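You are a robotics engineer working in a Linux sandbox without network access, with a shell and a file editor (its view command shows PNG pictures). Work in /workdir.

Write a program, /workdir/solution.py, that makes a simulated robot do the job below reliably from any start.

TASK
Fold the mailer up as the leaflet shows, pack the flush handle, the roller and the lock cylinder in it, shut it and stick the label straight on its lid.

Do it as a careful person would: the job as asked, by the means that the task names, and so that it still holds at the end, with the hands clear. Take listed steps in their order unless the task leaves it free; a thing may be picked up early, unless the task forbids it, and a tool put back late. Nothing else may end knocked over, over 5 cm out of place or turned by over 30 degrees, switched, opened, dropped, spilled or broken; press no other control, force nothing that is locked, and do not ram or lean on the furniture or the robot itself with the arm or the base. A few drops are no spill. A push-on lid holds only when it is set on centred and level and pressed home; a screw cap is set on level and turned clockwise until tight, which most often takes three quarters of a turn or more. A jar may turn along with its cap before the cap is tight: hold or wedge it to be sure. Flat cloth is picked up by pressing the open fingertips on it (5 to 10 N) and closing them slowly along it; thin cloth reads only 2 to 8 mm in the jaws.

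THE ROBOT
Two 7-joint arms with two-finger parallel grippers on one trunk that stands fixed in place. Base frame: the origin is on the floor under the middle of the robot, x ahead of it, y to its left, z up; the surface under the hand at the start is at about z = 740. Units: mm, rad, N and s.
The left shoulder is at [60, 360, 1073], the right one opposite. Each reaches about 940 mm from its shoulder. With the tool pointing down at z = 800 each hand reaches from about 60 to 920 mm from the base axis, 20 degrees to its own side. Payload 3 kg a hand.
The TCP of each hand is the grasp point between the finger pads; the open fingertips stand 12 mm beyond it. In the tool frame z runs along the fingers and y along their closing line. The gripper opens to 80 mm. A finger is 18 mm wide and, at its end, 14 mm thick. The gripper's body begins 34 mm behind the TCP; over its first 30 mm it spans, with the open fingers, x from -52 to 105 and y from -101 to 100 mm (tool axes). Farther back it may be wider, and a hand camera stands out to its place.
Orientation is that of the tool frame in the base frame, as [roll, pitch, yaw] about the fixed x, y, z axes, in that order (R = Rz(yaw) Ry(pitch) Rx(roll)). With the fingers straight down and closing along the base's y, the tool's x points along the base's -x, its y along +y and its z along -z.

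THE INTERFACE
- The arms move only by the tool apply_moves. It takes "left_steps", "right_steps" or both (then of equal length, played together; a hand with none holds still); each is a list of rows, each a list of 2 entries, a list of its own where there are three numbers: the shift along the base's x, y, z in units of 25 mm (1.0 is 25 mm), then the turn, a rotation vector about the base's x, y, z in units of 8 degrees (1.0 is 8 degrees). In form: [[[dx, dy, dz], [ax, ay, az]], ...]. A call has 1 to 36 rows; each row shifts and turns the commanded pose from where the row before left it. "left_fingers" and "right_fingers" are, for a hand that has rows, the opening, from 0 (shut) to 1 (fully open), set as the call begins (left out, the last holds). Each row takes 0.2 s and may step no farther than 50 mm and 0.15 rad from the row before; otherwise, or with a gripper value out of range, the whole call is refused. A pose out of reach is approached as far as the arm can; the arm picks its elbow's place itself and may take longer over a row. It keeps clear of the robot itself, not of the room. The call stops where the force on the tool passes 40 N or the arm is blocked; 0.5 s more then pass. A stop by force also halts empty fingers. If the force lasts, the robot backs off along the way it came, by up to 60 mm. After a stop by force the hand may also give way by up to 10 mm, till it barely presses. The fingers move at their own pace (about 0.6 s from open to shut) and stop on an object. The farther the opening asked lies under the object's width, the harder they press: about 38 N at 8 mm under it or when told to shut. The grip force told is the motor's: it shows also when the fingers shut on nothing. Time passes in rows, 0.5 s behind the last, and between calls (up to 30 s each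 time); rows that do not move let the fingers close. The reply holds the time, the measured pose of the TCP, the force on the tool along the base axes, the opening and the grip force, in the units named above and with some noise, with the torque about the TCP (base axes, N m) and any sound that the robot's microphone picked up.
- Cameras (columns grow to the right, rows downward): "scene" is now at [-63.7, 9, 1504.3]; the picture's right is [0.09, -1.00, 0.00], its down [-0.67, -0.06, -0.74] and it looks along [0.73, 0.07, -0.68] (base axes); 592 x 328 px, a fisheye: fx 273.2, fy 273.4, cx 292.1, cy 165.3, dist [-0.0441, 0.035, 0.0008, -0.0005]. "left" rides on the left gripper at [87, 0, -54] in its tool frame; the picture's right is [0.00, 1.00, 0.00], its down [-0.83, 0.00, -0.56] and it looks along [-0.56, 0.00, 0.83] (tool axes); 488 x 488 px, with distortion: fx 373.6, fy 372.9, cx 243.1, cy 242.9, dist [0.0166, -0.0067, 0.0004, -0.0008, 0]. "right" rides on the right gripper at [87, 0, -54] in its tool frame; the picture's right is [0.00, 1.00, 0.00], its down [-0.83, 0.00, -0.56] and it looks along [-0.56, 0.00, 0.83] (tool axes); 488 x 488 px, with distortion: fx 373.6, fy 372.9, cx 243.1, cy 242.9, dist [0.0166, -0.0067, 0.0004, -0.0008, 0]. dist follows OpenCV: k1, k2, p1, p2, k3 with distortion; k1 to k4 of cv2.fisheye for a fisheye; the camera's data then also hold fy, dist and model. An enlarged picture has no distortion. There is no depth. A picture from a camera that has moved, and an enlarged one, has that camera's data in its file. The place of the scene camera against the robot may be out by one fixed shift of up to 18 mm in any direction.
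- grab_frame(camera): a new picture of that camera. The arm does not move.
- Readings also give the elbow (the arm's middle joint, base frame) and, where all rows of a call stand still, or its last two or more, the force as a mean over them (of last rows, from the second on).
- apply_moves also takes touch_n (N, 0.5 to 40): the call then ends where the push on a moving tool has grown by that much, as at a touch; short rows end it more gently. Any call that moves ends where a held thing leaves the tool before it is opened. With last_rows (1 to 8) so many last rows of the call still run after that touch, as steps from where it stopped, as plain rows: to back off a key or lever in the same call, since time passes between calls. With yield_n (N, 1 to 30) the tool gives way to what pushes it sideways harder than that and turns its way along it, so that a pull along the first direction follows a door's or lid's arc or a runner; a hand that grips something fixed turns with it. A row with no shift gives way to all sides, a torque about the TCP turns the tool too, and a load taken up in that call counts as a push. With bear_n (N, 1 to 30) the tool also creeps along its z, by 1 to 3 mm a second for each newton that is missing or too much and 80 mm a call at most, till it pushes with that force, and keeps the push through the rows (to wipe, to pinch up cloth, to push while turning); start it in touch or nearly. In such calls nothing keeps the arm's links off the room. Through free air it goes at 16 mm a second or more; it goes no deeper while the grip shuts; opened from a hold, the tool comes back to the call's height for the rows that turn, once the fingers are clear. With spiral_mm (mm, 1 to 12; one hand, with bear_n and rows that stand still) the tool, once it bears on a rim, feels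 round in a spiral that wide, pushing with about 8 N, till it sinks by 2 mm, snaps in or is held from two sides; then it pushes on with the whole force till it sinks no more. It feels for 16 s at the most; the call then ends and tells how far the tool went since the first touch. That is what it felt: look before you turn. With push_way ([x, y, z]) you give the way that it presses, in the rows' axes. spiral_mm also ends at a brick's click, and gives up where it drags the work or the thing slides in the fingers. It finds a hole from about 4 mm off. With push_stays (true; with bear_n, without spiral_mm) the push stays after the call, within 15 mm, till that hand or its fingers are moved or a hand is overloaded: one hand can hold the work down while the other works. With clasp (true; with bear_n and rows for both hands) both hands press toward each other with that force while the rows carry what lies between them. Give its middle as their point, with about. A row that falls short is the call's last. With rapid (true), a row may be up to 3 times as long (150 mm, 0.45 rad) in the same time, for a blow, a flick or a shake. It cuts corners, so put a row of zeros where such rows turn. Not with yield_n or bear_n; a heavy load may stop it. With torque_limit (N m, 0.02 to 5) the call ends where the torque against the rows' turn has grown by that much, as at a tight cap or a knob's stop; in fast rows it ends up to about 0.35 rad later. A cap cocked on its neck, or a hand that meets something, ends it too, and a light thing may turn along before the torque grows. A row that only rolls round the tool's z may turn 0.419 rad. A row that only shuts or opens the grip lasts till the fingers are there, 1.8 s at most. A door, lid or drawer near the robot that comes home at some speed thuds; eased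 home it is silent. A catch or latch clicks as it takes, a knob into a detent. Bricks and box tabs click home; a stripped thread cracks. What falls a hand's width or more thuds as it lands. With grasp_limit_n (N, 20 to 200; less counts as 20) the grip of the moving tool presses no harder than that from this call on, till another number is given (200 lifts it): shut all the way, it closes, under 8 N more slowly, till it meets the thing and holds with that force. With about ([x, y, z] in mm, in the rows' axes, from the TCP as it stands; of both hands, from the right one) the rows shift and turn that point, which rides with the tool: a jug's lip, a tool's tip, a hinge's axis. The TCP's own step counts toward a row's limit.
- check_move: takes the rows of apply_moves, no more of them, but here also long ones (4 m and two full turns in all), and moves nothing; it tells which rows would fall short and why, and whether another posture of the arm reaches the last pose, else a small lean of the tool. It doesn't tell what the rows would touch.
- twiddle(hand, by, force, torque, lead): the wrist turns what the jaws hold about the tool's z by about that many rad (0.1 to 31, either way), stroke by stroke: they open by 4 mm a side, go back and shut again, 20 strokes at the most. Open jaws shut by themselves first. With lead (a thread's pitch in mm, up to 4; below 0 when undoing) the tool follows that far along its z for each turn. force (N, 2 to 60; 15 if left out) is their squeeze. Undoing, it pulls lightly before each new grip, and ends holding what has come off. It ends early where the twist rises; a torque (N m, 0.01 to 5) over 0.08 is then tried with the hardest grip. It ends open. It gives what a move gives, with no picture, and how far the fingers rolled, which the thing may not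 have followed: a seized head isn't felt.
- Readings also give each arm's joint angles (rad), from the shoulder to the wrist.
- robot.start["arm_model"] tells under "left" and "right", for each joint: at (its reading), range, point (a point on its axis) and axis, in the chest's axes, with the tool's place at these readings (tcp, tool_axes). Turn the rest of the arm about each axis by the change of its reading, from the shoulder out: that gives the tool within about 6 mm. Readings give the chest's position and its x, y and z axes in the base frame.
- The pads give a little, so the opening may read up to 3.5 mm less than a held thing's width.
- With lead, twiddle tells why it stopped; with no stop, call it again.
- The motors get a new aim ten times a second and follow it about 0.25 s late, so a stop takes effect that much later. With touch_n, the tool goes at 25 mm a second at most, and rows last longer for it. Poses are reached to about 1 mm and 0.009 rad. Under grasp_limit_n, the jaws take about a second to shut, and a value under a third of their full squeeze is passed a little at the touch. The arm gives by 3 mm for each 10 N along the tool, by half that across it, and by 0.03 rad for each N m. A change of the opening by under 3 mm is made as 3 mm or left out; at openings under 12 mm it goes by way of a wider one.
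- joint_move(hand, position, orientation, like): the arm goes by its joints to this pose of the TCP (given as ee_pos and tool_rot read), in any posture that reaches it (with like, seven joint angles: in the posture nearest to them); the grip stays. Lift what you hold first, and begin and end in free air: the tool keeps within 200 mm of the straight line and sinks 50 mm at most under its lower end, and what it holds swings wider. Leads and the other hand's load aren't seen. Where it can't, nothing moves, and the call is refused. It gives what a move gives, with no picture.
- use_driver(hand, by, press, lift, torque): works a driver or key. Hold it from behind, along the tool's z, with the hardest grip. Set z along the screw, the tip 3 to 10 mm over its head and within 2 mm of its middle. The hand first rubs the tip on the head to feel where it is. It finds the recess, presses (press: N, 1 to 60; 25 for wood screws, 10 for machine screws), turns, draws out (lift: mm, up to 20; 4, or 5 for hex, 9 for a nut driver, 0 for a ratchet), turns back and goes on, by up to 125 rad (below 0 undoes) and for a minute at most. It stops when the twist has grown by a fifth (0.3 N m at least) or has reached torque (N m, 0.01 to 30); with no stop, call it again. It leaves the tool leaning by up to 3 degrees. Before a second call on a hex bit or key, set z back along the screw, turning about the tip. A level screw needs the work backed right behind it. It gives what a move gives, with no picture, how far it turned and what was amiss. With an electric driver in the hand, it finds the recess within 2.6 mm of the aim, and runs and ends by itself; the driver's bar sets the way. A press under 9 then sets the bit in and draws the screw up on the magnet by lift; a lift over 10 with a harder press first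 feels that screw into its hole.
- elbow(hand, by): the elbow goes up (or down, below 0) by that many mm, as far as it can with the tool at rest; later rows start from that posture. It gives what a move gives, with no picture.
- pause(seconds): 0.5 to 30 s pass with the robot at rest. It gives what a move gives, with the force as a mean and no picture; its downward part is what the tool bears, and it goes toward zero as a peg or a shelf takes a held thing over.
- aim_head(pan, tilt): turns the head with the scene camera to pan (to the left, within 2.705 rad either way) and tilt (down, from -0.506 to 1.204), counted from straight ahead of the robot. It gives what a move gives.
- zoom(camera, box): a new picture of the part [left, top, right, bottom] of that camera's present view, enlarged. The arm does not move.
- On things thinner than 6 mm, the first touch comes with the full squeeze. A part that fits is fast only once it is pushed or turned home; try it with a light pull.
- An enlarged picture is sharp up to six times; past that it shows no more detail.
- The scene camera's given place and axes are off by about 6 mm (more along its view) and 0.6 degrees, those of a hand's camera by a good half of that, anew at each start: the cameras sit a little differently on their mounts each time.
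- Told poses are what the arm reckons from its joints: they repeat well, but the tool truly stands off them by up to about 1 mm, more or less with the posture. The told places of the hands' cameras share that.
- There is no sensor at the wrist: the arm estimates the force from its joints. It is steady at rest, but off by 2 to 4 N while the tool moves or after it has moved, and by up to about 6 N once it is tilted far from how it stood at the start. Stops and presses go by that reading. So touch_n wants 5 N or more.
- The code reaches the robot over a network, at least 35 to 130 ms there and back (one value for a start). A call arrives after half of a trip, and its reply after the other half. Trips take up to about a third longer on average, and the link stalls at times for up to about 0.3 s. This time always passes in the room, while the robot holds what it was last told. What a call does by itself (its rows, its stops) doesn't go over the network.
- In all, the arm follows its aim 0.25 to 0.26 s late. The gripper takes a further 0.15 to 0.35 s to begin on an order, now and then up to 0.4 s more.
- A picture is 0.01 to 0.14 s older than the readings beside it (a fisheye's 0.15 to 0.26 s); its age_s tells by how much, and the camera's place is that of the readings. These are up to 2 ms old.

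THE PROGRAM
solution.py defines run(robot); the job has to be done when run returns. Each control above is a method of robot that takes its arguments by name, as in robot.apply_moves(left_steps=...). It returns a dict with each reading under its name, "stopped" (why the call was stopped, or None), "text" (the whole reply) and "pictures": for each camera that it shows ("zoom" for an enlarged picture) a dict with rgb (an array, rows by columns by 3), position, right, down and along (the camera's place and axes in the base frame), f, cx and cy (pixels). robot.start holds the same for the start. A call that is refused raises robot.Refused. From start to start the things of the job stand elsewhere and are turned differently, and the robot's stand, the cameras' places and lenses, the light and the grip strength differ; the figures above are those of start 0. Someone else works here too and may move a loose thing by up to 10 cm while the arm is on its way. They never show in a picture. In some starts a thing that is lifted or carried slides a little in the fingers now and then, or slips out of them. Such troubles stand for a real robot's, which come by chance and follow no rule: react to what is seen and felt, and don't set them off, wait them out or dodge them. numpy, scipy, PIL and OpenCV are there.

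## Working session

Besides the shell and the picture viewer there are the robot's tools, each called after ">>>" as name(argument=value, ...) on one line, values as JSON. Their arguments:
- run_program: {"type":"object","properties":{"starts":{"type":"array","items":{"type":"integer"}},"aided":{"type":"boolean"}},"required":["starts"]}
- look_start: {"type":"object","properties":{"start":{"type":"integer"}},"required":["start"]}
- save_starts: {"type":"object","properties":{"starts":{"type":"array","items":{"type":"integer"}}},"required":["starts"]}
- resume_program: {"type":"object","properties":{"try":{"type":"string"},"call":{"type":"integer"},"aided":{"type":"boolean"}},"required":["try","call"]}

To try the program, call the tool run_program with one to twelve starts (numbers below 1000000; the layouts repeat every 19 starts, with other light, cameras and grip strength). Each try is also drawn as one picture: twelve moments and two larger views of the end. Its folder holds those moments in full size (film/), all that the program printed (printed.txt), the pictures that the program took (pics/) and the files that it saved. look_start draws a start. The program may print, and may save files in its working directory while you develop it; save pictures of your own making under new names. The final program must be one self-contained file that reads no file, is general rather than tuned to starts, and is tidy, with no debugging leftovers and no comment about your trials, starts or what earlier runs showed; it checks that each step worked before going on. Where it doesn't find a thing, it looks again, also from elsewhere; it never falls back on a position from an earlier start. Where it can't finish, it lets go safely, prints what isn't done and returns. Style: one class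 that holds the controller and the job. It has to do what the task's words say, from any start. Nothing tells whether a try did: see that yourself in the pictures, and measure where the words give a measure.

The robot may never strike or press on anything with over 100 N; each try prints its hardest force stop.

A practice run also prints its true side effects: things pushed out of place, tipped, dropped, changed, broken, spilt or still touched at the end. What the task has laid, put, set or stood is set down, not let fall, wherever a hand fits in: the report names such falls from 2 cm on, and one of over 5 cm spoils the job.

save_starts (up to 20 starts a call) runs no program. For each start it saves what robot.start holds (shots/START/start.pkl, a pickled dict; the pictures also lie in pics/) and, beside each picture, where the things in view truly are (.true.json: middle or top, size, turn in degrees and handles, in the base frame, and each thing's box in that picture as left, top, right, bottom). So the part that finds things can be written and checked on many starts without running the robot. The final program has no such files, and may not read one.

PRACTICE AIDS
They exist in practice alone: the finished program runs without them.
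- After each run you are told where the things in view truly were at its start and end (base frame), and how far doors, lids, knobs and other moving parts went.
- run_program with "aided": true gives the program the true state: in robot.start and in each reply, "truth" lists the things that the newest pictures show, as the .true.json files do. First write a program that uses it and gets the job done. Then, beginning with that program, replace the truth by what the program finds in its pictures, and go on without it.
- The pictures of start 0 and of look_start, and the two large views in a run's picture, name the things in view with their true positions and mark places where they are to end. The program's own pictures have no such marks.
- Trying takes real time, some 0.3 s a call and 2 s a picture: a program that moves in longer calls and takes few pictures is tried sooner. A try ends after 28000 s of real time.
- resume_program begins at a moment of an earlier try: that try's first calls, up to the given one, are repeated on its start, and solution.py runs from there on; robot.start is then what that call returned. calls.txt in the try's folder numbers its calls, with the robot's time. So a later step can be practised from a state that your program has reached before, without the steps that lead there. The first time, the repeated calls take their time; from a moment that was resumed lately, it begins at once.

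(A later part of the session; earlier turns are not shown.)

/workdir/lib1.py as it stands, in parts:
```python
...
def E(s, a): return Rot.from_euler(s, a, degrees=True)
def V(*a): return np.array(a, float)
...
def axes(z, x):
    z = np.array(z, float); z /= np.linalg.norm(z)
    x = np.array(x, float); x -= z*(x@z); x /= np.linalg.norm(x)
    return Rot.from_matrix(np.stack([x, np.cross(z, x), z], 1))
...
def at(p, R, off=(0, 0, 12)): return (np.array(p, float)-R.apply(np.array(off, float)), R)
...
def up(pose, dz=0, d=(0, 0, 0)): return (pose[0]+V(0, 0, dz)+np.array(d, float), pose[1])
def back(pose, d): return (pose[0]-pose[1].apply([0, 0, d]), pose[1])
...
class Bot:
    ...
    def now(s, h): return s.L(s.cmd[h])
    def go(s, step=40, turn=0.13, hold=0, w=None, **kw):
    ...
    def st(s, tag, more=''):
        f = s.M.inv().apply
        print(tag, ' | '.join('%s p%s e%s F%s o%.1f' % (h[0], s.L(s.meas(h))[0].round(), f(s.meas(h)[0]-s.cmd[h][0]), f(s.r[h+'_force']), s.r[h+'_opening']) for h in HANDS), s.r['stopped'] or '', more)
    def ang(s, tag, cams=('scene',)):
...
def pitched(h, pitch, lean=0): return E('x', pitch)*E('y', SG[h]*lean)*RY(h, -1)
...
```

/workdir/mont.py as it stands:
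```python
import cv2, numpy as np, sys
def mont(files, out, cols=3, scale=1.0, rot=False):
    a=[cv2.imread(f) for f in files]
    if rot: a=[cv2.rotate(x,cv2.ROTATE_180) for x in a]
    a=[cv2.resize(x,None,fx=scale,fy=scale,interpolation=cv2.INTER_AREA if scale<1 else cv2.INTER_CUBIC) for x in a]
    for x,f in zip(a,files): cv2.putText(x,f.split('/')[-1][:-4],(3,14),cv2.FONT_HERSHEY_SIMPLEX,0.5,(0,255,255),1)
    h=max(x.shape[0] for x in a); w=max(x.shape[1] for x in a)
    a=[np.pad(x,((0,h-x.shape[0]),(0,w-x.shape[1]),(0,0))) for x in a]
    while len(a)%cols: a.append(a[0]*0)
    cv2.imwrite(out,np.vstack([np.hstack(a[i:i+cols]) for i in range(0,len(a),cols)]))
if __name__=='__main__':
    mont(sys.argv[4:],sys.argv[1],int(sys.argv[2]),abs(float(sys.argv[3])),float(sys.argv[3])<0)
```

View /workdir/runs/067_start10/film.png

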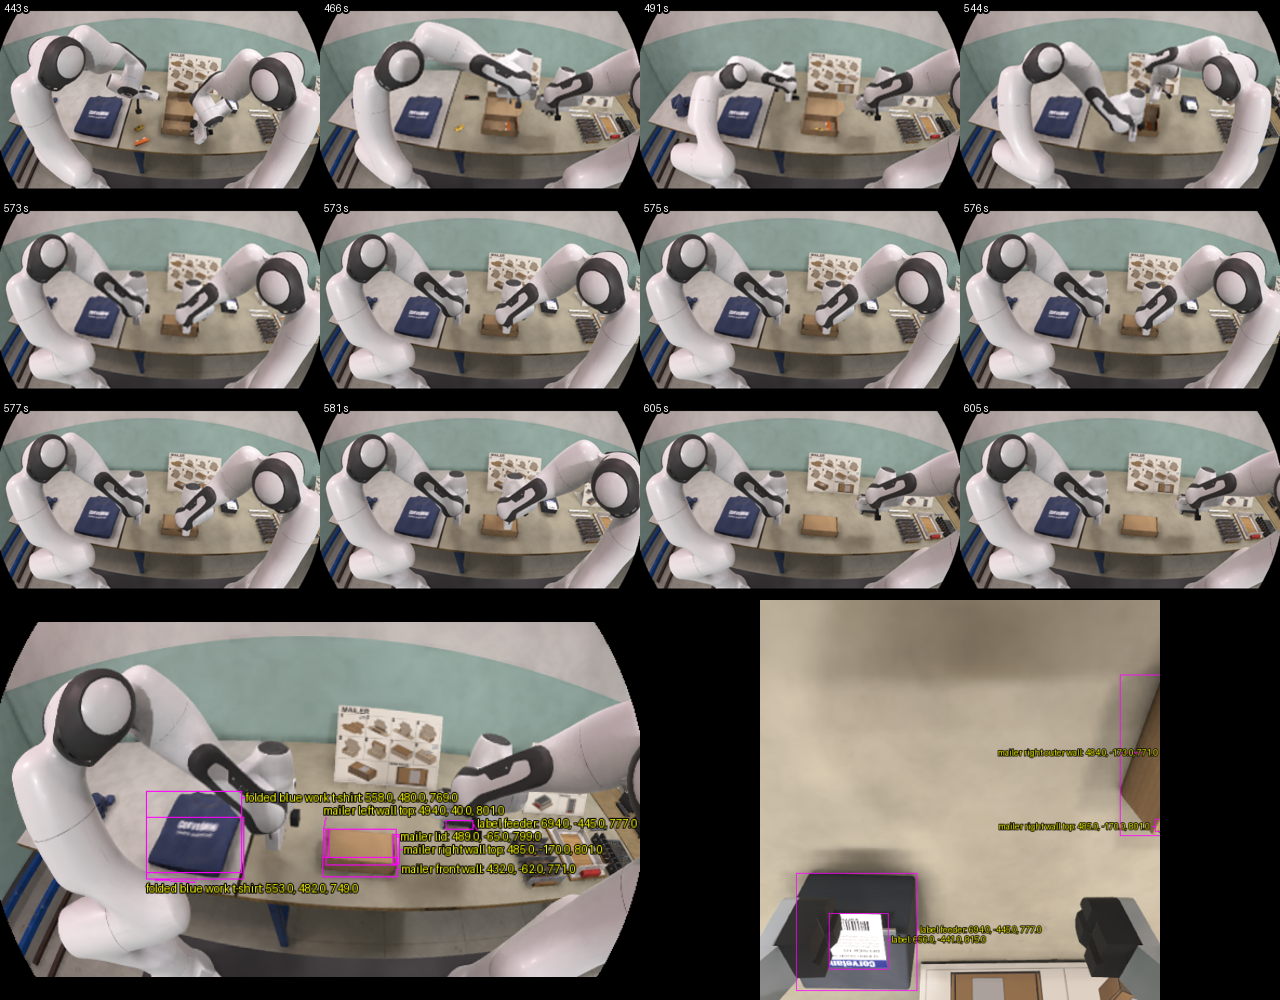

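```bash
cd /workdir
cat > exp.py <<'E'
def main(b):
    b.o = V(656, -441, 740); b.M = E('z', -95); h = 'right'; b.strict = False
    def cam(target, dirn, dist, upv):
        # tool pose whose camera looks along dirn at target
        d = np.array(dirn, float); d /= np.linalg.norm(d)
        Rc = axes(d, upv); Rt = Rc*axes([-0.56, 0, 0.83], [0.83, 0, 0.56]).inv()
        return (np.array(target, float)-dist*d-Rt.apply([87, 0, -54]), Rt)
    b.go(right=cam((0, 10, 75), (0, 0.5, -0.83), 210, (0, -1, 0))); b.ang('a', ('right',))
    print({k: v for k, v in b.T['label'].items()}, b.T.get('label feeder'))
    b.go(right=cam((0, -10, 72), (0, 1, -0.25), 200, (0, 0, -1))); b.ang('a', ('right',))
    b.go(right=cam((0, 10, 75), (0, 0.5, -0.83), 260, (0, -1, 0)))
    b.go(right=cam((0, -10, 72), (-1, 0.2, -0.3), 210, (0, 0, -1))); b.ang('a', ('right',))
    b.go(right=cam((0, 10, 75), (0, 0.5, -0.83), 260, (0, -1, 0)))
E
cat lib1.py exp.py > solution.py; tail -1 runs/067_start10/calls.txt
```

```text
346 605.3 s grab_frame
```

>>> resume_program(try="067_start10", call=346, aided=true)

```text
start 10: the program ran to its end; ended at 619 s after 8 calls; force stops 0; side effects: none; picture: runs/068_start10/film.png
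truly, at the start (base frame, mm): mailer middle [531.0, -124.0, 741.0], turned -86.0 degrees; flush handle middle [750.0, 133.0, 748.0], turned 94.0 degrees; mailer inside top [535.0, -124.0, 743.0], turned -86.0 degrees; roller middle [375.0, 151.0, 748.0], turned 123.0 degrees; lock cylinder middle [467.0, 181.0, 747.0], turned -46.0 degrees; label middle [656.0, -441.0, 815.0], turned -95.0 degrees; mailer right outer wall middle [541.0, -262.0, 741.0], turned to -0.0 degrees (shut 90.0, open 0.0); mailer right front ear middle [456.0, -259.0, 741.0], turned to -0.0 degrees (shut 90.0, open 0.0); mailer right wall top middle [543.0, -295.0, 741.0], turned to 0.0 degrees (shut 90.0, open 0.0); mailer front wall middle [446.0, -130.0, 741.0], turned to 0.0 degrees (shut 90.0, open 0.0); mailer right inner wall middle [545.0, -327.0, 741.0], turned to 0.0 degrees (shut 90.0, open 0.0); mailer right back ear middle [625.0, -248.0, 741.0], turned to 0.0 degrees (shut 90.0, open 0.0); mailer back wall middle [617.0, -118.0, 741.0], turned to -0.0 degrees (shut 90.0, open 0.0); mailer right lid wing middle [710.0, -231.0, 741.0], turned to 0.0 degrees (shut 90.0, open 0.0); mailer lid middle [701.0, -113.0, 741.0], turned to -0.0 degrees (shut 90.0, open 0.0); mailer left front ear middle [438.0, 0.0, 741.0], turned to -0.0 degrees (shut 90.0, open 0.0)
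truly, at the end (base frame, mm): label middle [656.0, -441.0, 815.0], turned -95.0 degrees; mailer left wall top middle [494.0, 40.0, 801.0], turned to 88.0 degrees (shut 90.0, open 0.0); mailer left outer wall middle [494.0, 44.0, 771.0], turned to 89.5 degrees (shut 90.0, open 0.0); mailer left lid wing middle [493.0, 32.0, 777.0], turned to 88.9 degrees (shut 90.0, open 0.0); label feeder middle [694.0, -445.0, 777.0], turned -95.0 degrees; mailer lid middle [489.0, -65.0, 799.0], turned to 90.4 degrees (shut 90.0, open 0.0); mailer front wall middle [432.0, -62.0, 771.0], turned to 89.2 degrees (shut 90.0, open 0.0); folded blue work t-shirt middle [558.0, 480.0, 769.0], turned -89.0 degrees; folded blue work t-shirt middle [553.0, 482.0, 749.0], turned -91.0 degrees; mailer right wall top middle [485.0, -170.0, 801.0], turned to 85.9 degrees (shut 90.0, open 0.0); white keeper strip middle [621.0, -740.0, 746.0], turned -1.0 degrees; white keeper strip middle [673.0, -740.0, 746.0], turned 1.0 degrees; leaflet middle [937.0, -186.0, 873.0], turned -91.0 degrees
truly, parts that move: mailer right outer wall turns from 90 (shut) to 0 (open) degrees: -0 at the start, -0 to 89.5 on the way, 89.5 at the end; mailer right front ear turns from 90 (shut) to 0 (open) degrees: -0 at the start, -0 to 89.5 on the way, 89.5 at the end; mailer right wall top turns from 90 (shut) to 0 (open) degrees: 0 at the start, 0 to 86 on the way, 85.9 at the end; mailer front wall turns from 90 (shut) to 0 (open) degrees: 0 at the start, 0 to 90.6 on the way, 89.2 at the end; mailer right inner wall turns from 90 (shut) to 0 (open) degrees: 0 at the start, 0 to 93.4 on the way, 93.4 at the end; mailer right back ear turns from 90 (shut) to 0 (open) degrees: 0 at the start, 0 to 0 on the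 way, 0 at the end; mailer back wall turns from 90 (shut) to 0 (open) degrees: -0 at the start, -0 to 91.3 on the way, 91.2 at the end; mailer right lid wing turns from 90 (shut) to 0 (open) degrees: 0 at the start, 0 to 88.9 on the way, 88.9 at the end
  [2] a: Ltop=88 Louter=90 Lwing=89 lid=90 tuck=89 front=89 
{'name': 'label', 'centre': [656.0, -441.0, 815.0], 'size': [76.0, 90.0, 0.0], 'yaw': -95.0, 'tilt': 0, 'foot_top_z': [814.0, 816.0]} {'name': 'label feeder', 'centre': [694.0, -445.0, 777.0], 'size': [120.0, 118.0, 75.0], 'yaw': -95.0, 'tilt': 0, 'foot_top_z': [740.0, 815.0]}
  [4] a:  
  [7] a: Linner=91 back=91 @[-360.  -199.1    1. ] yaw+3.0 tilt0
```

```bash
cd /workdir && python3 mont.py v/a.png 3 1.0 runs/068_start10/pics/*right.png
```

```text
(no output)
```

View /workdir/v/a.png

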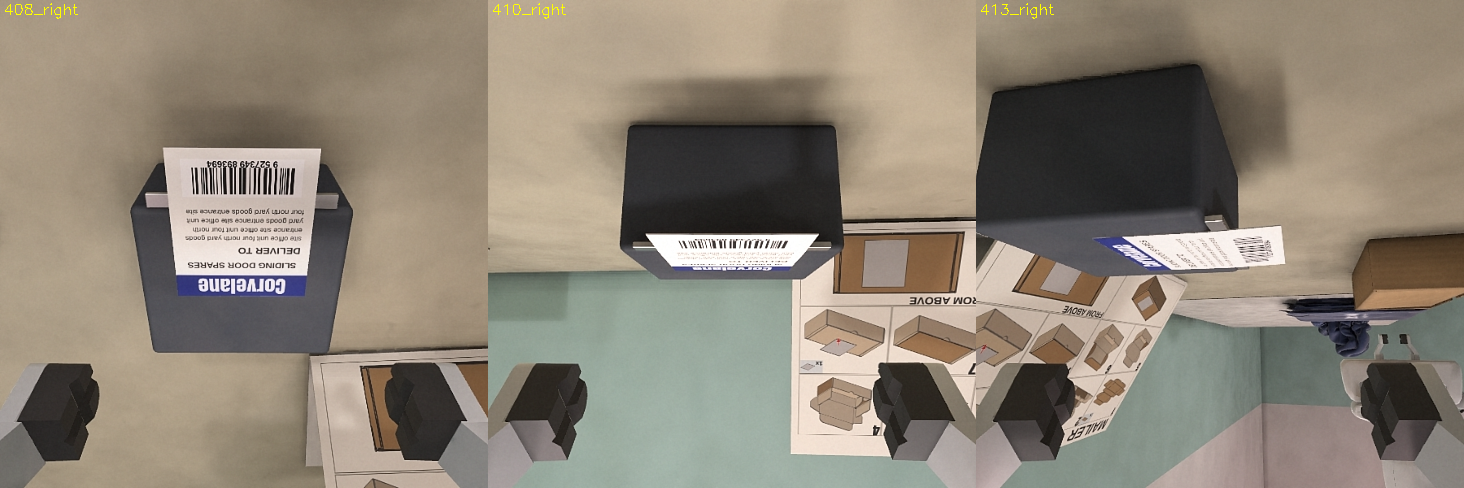

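```bash
cd /workdir && cat >> lib1.py <<'E'
def cam_pose(target, dirn, dist, upv):
    d = np.array(dirn, float); d /= np.linalg.norm(d)
    Rt = axes(d, upv)*axes([-0.56, 0, 0.83], [0.83, 0, 0.56]).inv()
    return (np.array(target, float)-dist*d-Rt.apply([87, 0, -54]), Rt)
def lab(b):
    t = b.T['label']; print('   label', b.M.inv().apply(V(*t['centre'])-b.o), t['yaw'], t['tilt'], t['size'], t['foot_top_z'])
E
cat > exp.py <<'E'
def main(b):
    b.o = V(656, -441, 740); b.M = E('z', -95); h = 'right'; b.strict = False
    R = pitched(h, 90-38)
    G = at((0, -34, 75), R)
    b.go(right=up(back(G, 50), 80), w={h: 36}); b.go(right=back(G, 50)); b.go(right=G, step=10, hold=1); b.ang('open', ('right',))
    b.go(hold=4, w={h: 0}); b.st('pinch'); b.ang('pinch', ('right',)); lab(b)
    for dy, dz in ((1, 12), (6, 30), (18, 55), (30, 90), (30, 140)):
        b.go(right=up(G, dz, (0, dy, 0)), step=6, hold=1); b.st('up'); b.ang('up', ('right',)); lab(b)
    b.o = V(489, -64, 740); b.M = E('z', -92)
    b.go(right=at((20, -32, 160), R), left=cam_pose((20, 0, 130), (1, 0, -0.35), 270, (0, -1, 0))); b.ang('over', ('left', 'scene', 'right')); lab(b)
E
cat lib1.py exp.py > solution.py
```

```text
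(no output)
```

>>> resume_program(try="067_start10", call=346, aided=true)

```text
start 10: the program ran to its end; ended at 629 s after 20 calls; force stops 0; side effects: sp label is still touched; picture: runs/069_start10/film.png
truly, at the start (base frame, mm): mailer middle [531.0, -124.0, 741.0], turned -86.0 degrees; flush handle middle [750.0, 133.0, 748.0], turned 94.0 degrees; mailer inside top [535.0, -124.0, 743.0], turned -86.0 degrees; roller middle [375.0, 151.0, 748.0], turned 123.0 degrees; lock cylinder middle [467.0, 181.0, 747.0], turned -46.0 degrees; label middle [656.0, -441.0, 815.0], turned -95.0 degrees; mailer right outer wall middle [541.0, -262.0, 741.0], turned to -0.0 degrees (shut 90.0, open 0.0); mailer right front ear middle [456.0, -259.0, 741.0], turned to -0.0 degrees (shut 90.0, open 0.0); mailer right wall top middle [543.0, -295.0, 741.0], turned to 0.0 degrees (shut 90.0, open 0.0); mailer front wall middle [446.0, -130.0, 741.0], turned to 0.0 degrees (shut 90.0, open 0.0); mailer right inner wall middle [545.0, -327.0, 741.0], turned to 0.0 degrees (shut 90.0, open 0.0); mailer right back ear middle [625.0, -248.0, 741.0], turned to 0.0 degrees (shut 90.0, open 0.0); mailer back wall middle [617.0, -118.0, 741.0], turned to -0.0 degrees (shut 90.0, open 0.0); mailer right lid wing middle [710.0, -231.0, 741.0], turned to 0.0 degrees (shut 90.0, open 0.0); mailer lid middle [701.0, -113.0, 741.0], turned to -0.0 degrees (shut 90.0, open 0.0); mailer left front ear middle [438.0, 0.0, 741.0], turned to -0.0 degrees (shut 90.0, open 0.0)
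truly, at the end (base frame, mm): mailer middle [489.0, -65.0, 741.0], turned -92.0 degrees; label middle [481.0, -83.0, 875.0], turned -92.0 degrees; mailer lid middle [489.0, -65.0, 799.0], turned to 90.4 degrees (shut 90.0, open 0.0); mailer tuck flap middle [435.0, -63.0, 771.0], turned to 89.2 degrees (shut 90.0, open 0.0); mailer front wall middle [432.0, -62.0, 771.0], turned to 89.2 degrees (shut 90.0, open 0.0); mailer left wall top middle [494.0, 40.0, 801.0], turned to 88.0 degrees (shut 90.0, open 0.0); mailer right wall top middle [485.0, -170.0, 801.0], turned to 85.9 degrees (shut 90.0, open 0.0); mailer right lid wing middle [485.0, -162.0, 777.0], turned to 88.9 degrees (shut 90.0, open 0.0); mailer left lid wing middle [493.0, 32.0, 777.0], turned to 88.9 degrees (shut 90.0, open 0.0); mailer right inner wall middle [485.0, -166.0, 772.0], turned to 93.4 degrees (shut 90.0, open 0.0); mailer left outer wall middle [494.0, 44.0, 771.0], turned to 89.5 degrees (shut 90.0, open 0.0); mailer left inner wall middle [493.0, 36.0, 772.0], turned to 91.3 degrees (shut 90.0, open 0.0); mailer right outer wall middle [484.0, -173.0, 771.0], turned to 89.5 degrees (shut 90.0, open 0.0); mailer back wall middle [545.0, -67.0, 771.0], turned to 91.2 degrees (shut 90.0, open 0.0); mailer left front ear middle [462.0, 42.0, 770.0], turned to 89.5 degrees (shut 90.0, open 0.0); folded blue work t-shirt middle [558.0, 480.0, 769.0], turned -89.0 degrees
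truly, parts that move: mailer right outer wall turns from 90 (shut) to 0 (open) degrees: -0 at the start, -0 to 89.5 on the way, 89.5 at the end; mailer right front ear turns from 90 (shut) to 0 (open) degrees: -0 at the start, -0 to -0 on the way, -0 at the end; mailer right wall top turns from 90 (shut) to 0 (open) degrees: 0 at the start, 0 to 85.9 on the way, 85.9 at the end; mailer front wall turns from 90 (shut) to 0 (open) degrees: 0 at the start, 0 to 89.2 on the way, 89.2 at the end; mailer right inner wall turns from 90 (shut) to 0 (open) degrees: 0 at the start, 0 to 93.4 on the way, 93.4 at the end; mailer right back ear turns from 90 (shut) to 0 (open) degrees: 0 at the start, 0 to 0 on the way, 0 at the end; mailer back wall turns from 90 (shut) to 0 (open) degrees: -0 at the start, -0 to 91.2 on the way, 91.2 at the end; mailer right lid wing turns from 90 (shut) to 0 (open) degrees: 0 at the start, 0 to 88.9 on the way, 88.9 at the end
  [4] open: Ltop=88 Louter=90 Lwing=89 lid=90 front=89 Rtop=86 
pinch l p[-589. -227.  109.] e[-0.2 -0.3  0.2] F[ 1.1 -2.3  0.3] o23.6 | r p[ -1. -45.  86.] e[-0.6 -1.5  3.6] F[ 2.3 -3.5 13.5] o3.4  
  [6] pinch:  
   label [-0.1  1.  79. ] -95.0 0 [76.0, 90.0, 0.0] [815.0, 823.0]
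up l p[-589. -227.  109.] e[-0.1 -0.   0. ] F[ 1.1 -2.2  0.4] o23.6 | r p[ -0. -42.  95.] e[-0.5  1.   0.4] F[2.2 5.5 4.1] o0.3  
  [8] up:  
   label [ 0.7  3.1 84. ] -95.0 0 [76.0, 90.0, 0.0] [815.0, 833.0]
up l p[-589. -227.  109.] e[-0.1 -0.   0. ] F[ 1.1 -2.3  0.3] o23.6 | r p[ -1. -38. 111.] e[-0.8 -0.8 -1.6] F[ 1.3  1.8 -1. ] o0.3  
  [10] up:  
   label [-0.4  5.  92. ] -95.0 21 [76.0, 90.0, 0.0] [815.0, 849.0]
up l p[-589. -227.  109.] e[-0.1 -0.1  0. ] F[ 1.1 -1.9  0.4] o23.6 | r p[ -1. -25. 136.] e[-0.8 -0.  -1.1] F[ 0.1  1.2 -0.3] o0.3  
  [12] up:  
   label [  0.  11. 105.] -95.0 43 [76.0, 90.0, 0.0] [815.0, 875.0]
up l p[-589. -227.  109.] e[-0.1 -0.   0. ] F[ 1.1 -2.   0.1] o23.6 | r p[ -1. -14. 172.] e[-1.3 -0.4 -0.8] F[ 2.4  0.3 -0.2] o0.3  
  [14] up:  
   label [  0.1  22.1 139. ] -96.0 44 [76.0, 90.0, 0.0] [849.0, 910.0]
up l p[-589. -227.  109.] e[-0.1 -0.   0. ] F[ 1.1 -1.9  0.1] o23.6 | r p[ -1. -14. 222.] e[-0.7 -0.3 -0.7] F[0.7 2.4 1. ] o0.3  
  [16] up:  
   label [  0.2  21.1 190. ] -96.0 44 [76.0, 90.0, 0.0] [899.0, 961.0]
  [20] over: tuck=89 Rinner=93 Router=90 back=91 Rwing=89 Linner=91 Lfe=90 @[1. 0. 1.] yaw+0.0 tilt0
   label [ 19.3  -7.3 135. ] -92.0 44 [76.0, 90.0, 0.0] [844.0, 906.0]
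```

```bash
cd /workdir && python3 mont.py v/a.png 5 0.6 runs/069_start10/pics/*right.png runs/069_start10/pics/*left.png runs/069_start10/pics/*scene.png
```

```text
(no output)
```

View /workdir/v/a.png

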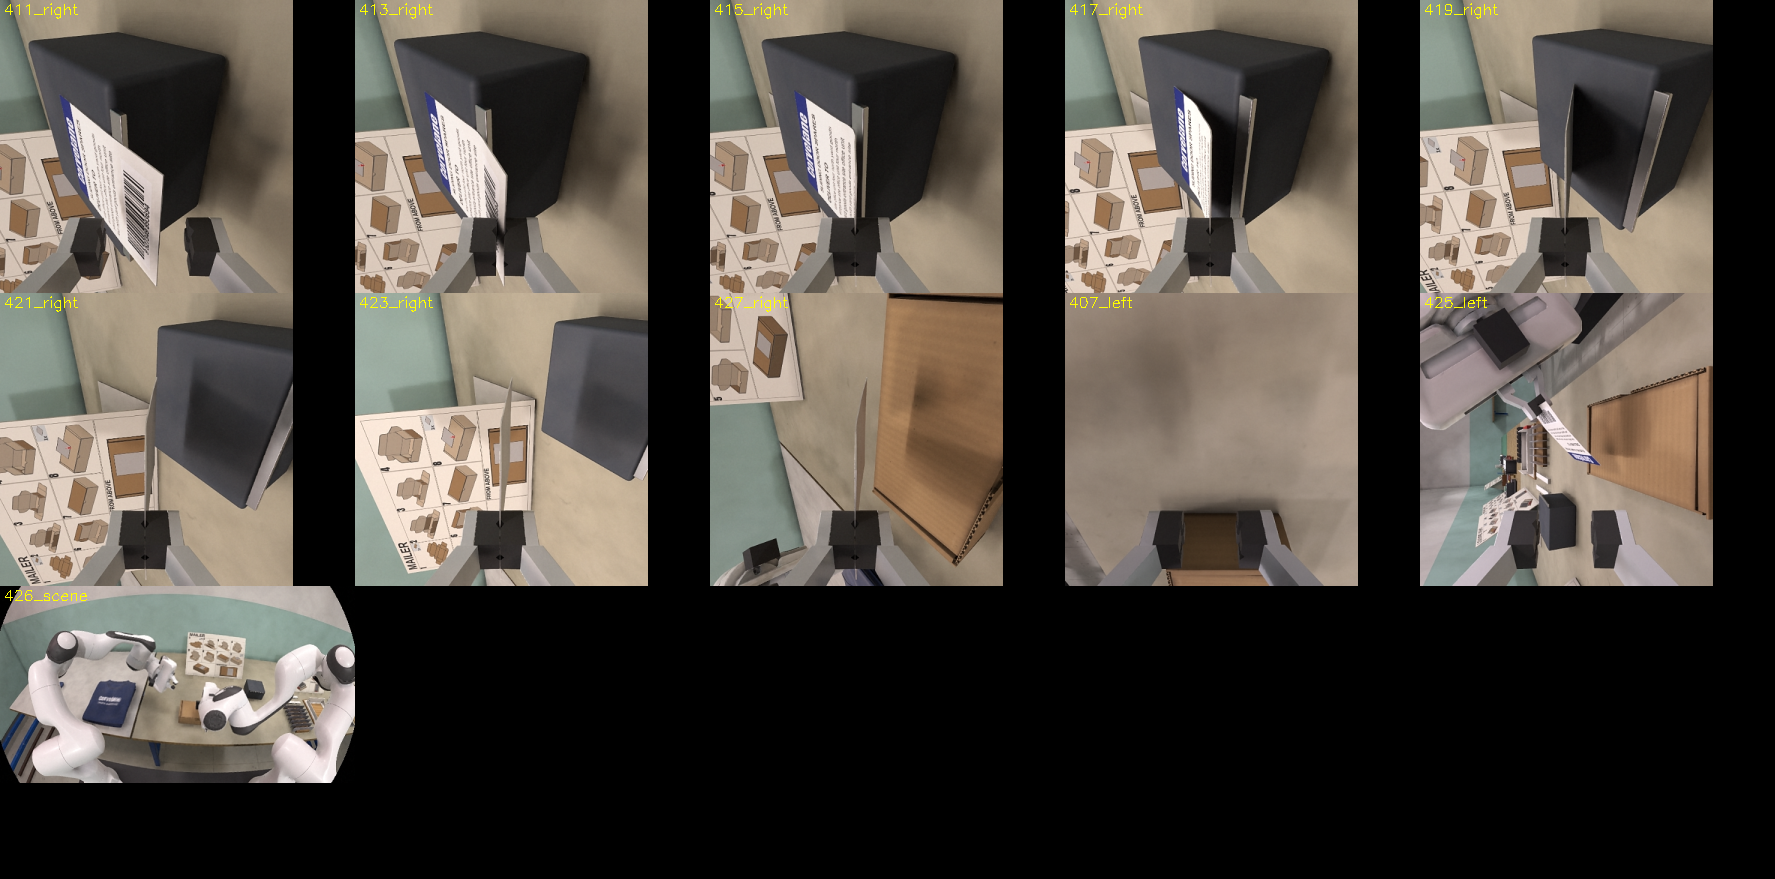

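```bash
cd /workdir
cat > exp.py <<'E'
def main(b):
    b.o = V(489, -64, 740); b.M = E('z', -92); h = 'right'; b.strict = False
    R = pitched(h, 90-38); C = ('left',)
    def P(hh): return at((20, 46-80+0.41*hh, 60.5+hh), R)
    b.go(right=P(62), left=cam_pose((20, 0, 75), (1, 0, -0.4), 250, (0, -1, 0)))
    for hh in (52, 35, 22, 13):
        b.go(right=P(hh), step=5, hold=1); b.st('h'); b.ang('h', C); lab(b)
    b.go(right=at((20, -28.7, 73.5), R, (0, 8*np.sign(R.apply([0,1,0])[2])*-1, 12)), w={h: 16}, hold=3); b.ang('open', C); lab(b)
    b.go(right=up(b.now(h), 0, (0, -12, 0)), step=3, hold=1); b.st('b'); b.ang('b', C); lab(b)
    b.go(right=up(b.now(h), 0, (0, -25, 0)), step=5, hold=1); b.st('b'); b.ang('b', C); lab(b)
    b.go(right=back(b.now(h), 50)); b.ang('b', C); lab(b)
E
cat lib1.py exp.py > solution.py
```

```text
(no output)
```

>>> resume_program(try="069_start10", call=366, aided=true)

```text
start 10: the program ran to its end; ended at 642 s after 17 calls; force stops 0; side effects: none; picture: runs/070_start10/film.png
truly, at the start (base frame, mm): mailer middle [531.0, -124.0, 741.0], turned -86.0 degrees; flush handle middle [750.0, 133.0, 748.0], turned 94.0 degrees; mailer inside top [535.0, -124.0, 743.0], turned -86.0 degrees; roller middle [375.0, 151.0, 748.0], turned 123.0 degrees; lock cylinder middle [467.0, 181.0, 747.0], turned -46.0 degrees; label middle [656.0, -441.0, 815.0], turned -95.0 degrees; mailer right outer wall middle [541.0, -262.0, 741.0], turned to -0.0 degrees (shut 90.0, open 0.0); mailer right front ear middle [456.0, -259.0, 741.0], turned to -0.0 degrees (shut 90.0, open 0.0); mailer right wall top middle [543.0, -295.0, 741.0], turned to 0.0 degrees (shut 90.0, open 0.0); mailer front wall middle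 [446.0, -130.0, 741.0], turned to 0.0 degrees (shut 90.0, open 0.0); mailer right inner wall middle [545.0, -327.0, 741.0], turned to 0.0 degrees (shut 90.0, open 0.0); mailer right back ear middle [625.0, -248.0, 741.0], turned to 0.0 degrees (shut 90.0, open 0.0); mailer back wall middle [617.0, -118.0, 741.0], turned to -0.0 degrees (shut 90.0, open 0.0); mailer right lid wing middle [710.0, -231.0, 741.0], turned to 0.0 degrees (shut 90.0, open 0.0); mailer lid middle [701.0, -113.0, 741.0], turned to -0.0 degrees (shut 90.0, open 0.0); mailer left front ear middle [438.0, 0.0, 741.0], turned to -0.0 degrees (shut 90.0, open 0.0)
truly, at the end (base frame, mm): mailer middle [486.0, -64.0, 741.0], turned -93.0 degrees; label middle [493.0, -84.0, 801.0], turned -92.0 degrees; mailer left wall top middle [490.0, 41.0, 801.0], turned to 87.9 degrees (shut 90.0, open 0.0); mailer front wall middle [429.0, -62.0, 771.0], turned to 89.2 degrees (shut 90.0, open 0.0); mailer tuck flap middle [432.0, -62.0, 772.0], turned to 89.6 degrees (shut 90.0, open 0.0); mailer left lid wing middle [490.0, 33.0, 778.0], turned to 88.9 degrees (shut 90.0, open 0.0); mailer left outer wall middle [491.0, 44.0, 771.0], turned to 89.5 degrees (shut 90.0, open 0.0); mailer left inner wall middle [490.0, 37.0, 772.0], turned to 91.4 degrees (shut 90.0, open 0.0); mailer lid middle [486.0, -64.0, 799.0], turned to 90.0 degrees (shut 90.0, open 0.0); mailer right front ear middle [449.0, -168.0, 770.0], turned to 89.5 degrees (shut 90.0, open 0.0); mailer right wall top middle [481.0, -169.0, 801.0], turned to 85.9 degrees (shut 90.0, open 0.0); mailer right lid wing middle [482.0, -162.0, 778.0], turned to 88.9 degrees (shut 90.0, open 0.0); mailer right inner wall middle [481.0, -166.0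, 772.0], turned to 93.4 degrees (shut 90.0, open 0.0); mailer back wall middle [542.0, -67.0, 771.0], turned to 91.1 degrees (shut 90.0, open 0.0); mailer right outer wall middle [481.0, -173.0, 771.0], turned to 89.5 degrees (shut 90.0, open 0.0); folded blue work t-shirt middle [558.0, 480.0, 769.0], turned -89.0 degrees
truly, parts that move: mailer right outer wall turns from 90 (shut) to 0 (open) degrees: -0 at the start, -0 to 89.5 on the way, 89.5 at the end; mailer right front ear turns from 90 (shut) to 0 (open) degrees: -0 at the start, -0 to 89.5 on the way, 89.5 at the end; mailer right wall top turns from 90 (shut) to 0 (open) degrees: 0 at the start, 0 to 85.9 on the way, 85.9 at the end; mailer front wall turns from 90 (shut) to 0 (open) degrees: 0 at the start, 0 to 89.2 on the way, 89.2 at the end; mailer right inner wall turns from 90 (shut) to 0 (open) degrees: 0 at the start, 0 to 93.4 on the way, 93.4 at the end; mailer right back ear turns from 90 (shut) to 0 (open) degrees: 0 at the start, 0 to 0 on the way, 0 at the end; mailer back wall turns from 90 (shut) to 0 (open) degrees: -0 at the start, -0 to 91.2 on the way, 91.1 at the end; mailer right lid wing turns from 90 (shut) to 0 (open) degrees: 0 at the start, 0 to 88.9 on the way, 88.9 at the end
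h l p[-125.   42.  133.] e[ 0.6 -0.2  0.1] F[-0.1 -0.3 -0.1] o23.6 | r p[ 20. -22. 120.] e[-0.   0.5 -0.1] F[2.1 1.4 1.2] o0.3  
  [3] h: lid=90 Ltop=88 tuck=89 front=89 Rtop=86 Lwing=89 Louter=90 Linner=91 Rwing=89 back=91 Rinner=93 Router=90 Lfe=90 @[1. 0. 1.] yaw+0.0 tilt0
   label [20.4 16.7 90. ] -92.0 39 [76.0, 90.0, 0.0] [802.0, 858.0]
h l p[-125.   42.  133.] e[ 0.7 -0.2  0.1] F[-0.1 -0.2  0. ] o23.6 | r p[ 20. -29. 103.] e[ 0.3 -0.1 -0.2] F[0.9 0.4 1.6] o0.3  
  [5] h:  @[1. 0. 1.] yaw+0.0 tilt0
   label [20.5 13.7 82. ] -92.0 24 [76.0, 90.0, 0.0] [802.0, 841.0]
h l p[-125.   42.  133.] e[ 0.7 -0.2  0.1] F[-0.1 -0.2  0. ] o23.6 | r p[ 20. -34.  90.] e[0.4 0.5 0.2] F[1.7 1.2 0.9] o0.3  
  [7] h:  @[1. 0. 1.] yaw+0.0 tilt0
   label [20.6 10.7 75. ] -92.0 12 [76.0, 90.0, 0.0] [802.0, 828.0]
h l p[-125.   42.  133.] e[ 0.7 -0.2  0.1] F[-0.1 -0.2 -0.1] o23.6 | r p[ 20. -38.  81.] e[ 0.3 -0.1  0.6] F[1.8 0.7 0.5] o0.3  
  [9] h:  @[ 1.1 -4.   1. ] yaw+0.0 tilt0
   label [20.8  6.7 70. ] -92.0 1 [76.0, 90.0, 0.0] [801.0, 820.0]
  [11] open:  @[ 0.1 -2.   1. ] yaw+0.0 tilt0
   label [19.8  6.7 70. ] -92.0 3 [76.0, 90.0, 0.0] [801.0, 819.0]
b l p[-125.   42.  133.] e[ 0.7 -0.2  0.1] F[-0.2 -0.2 -0.1] o23.6 | r p[ 20. -45.  87.] e[-0.1  0.3  0. ] F[ 0.8  0.1 -0.5] o16.1  
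  [13] b:  @[ 0.1 -3.   1. ] yaw-1.0 tilt0
   label [19.8  4.7 61. ] -92.0 1 [76.0, 90.0, 0.0] [800.0, 802.0]
b l p[-125.   42.  133.] e[ 0.7 -0.2  0.1] F[ 0.2 -0.1  0.7] o23.6 | r p[ 20. -70.  87.] e[0.  0.4 0.1] F[0.9 1.3 0.5] o16.1  
  [15] b:  @[ 0.1 -3.   1. ] yaw-1.0 tilt0
   label [19.8  4.7 61. ] -92.0 1 [76.0, 90.0, 0.0] [800.0, 802.0]
  [17] b:  @[ 0.1 -3.   1. ] yaw-1.0 tilt0
   label [19.8  4.7 61. ] -92.0 1 [76.0, 90.0, 0.0] [800.0, 802.0]
```

```bash
cd /workdir && python3 mont.py v/a.png 4 0.75 $(ls runs/070_start10/pics/*left.png | tail -8)
```

```text
(no output)
```

View /workdir/v/a.png

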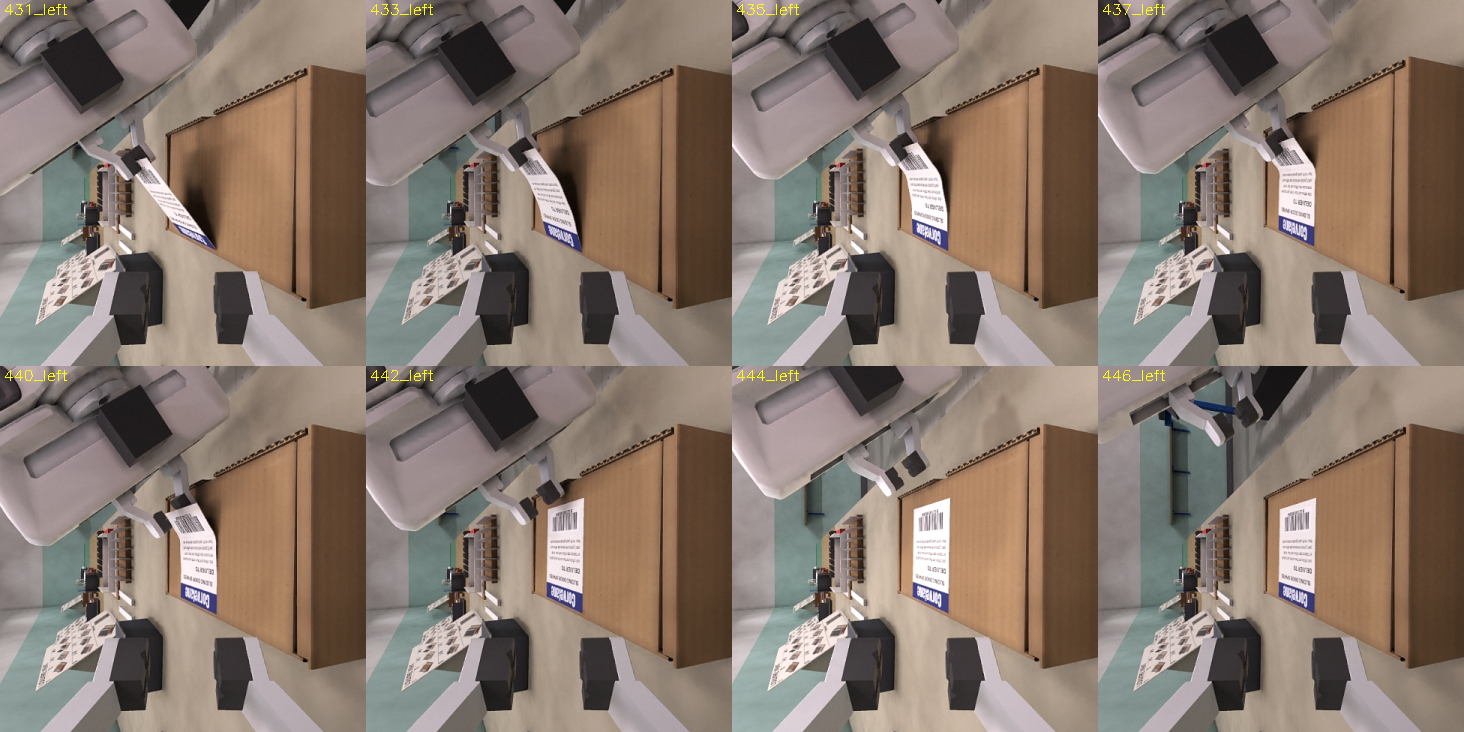

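```bash
cd /workdir
ls *.py; python3 -c "
from PIL import Image; print(Image.open('v/lay.png').size)"
```

```text
dev.py
exp.py
lib0.py
lib1.py
model.py
mont.py
opt1.py
solution.py
t.py
t1.py
(1500, 920)
```

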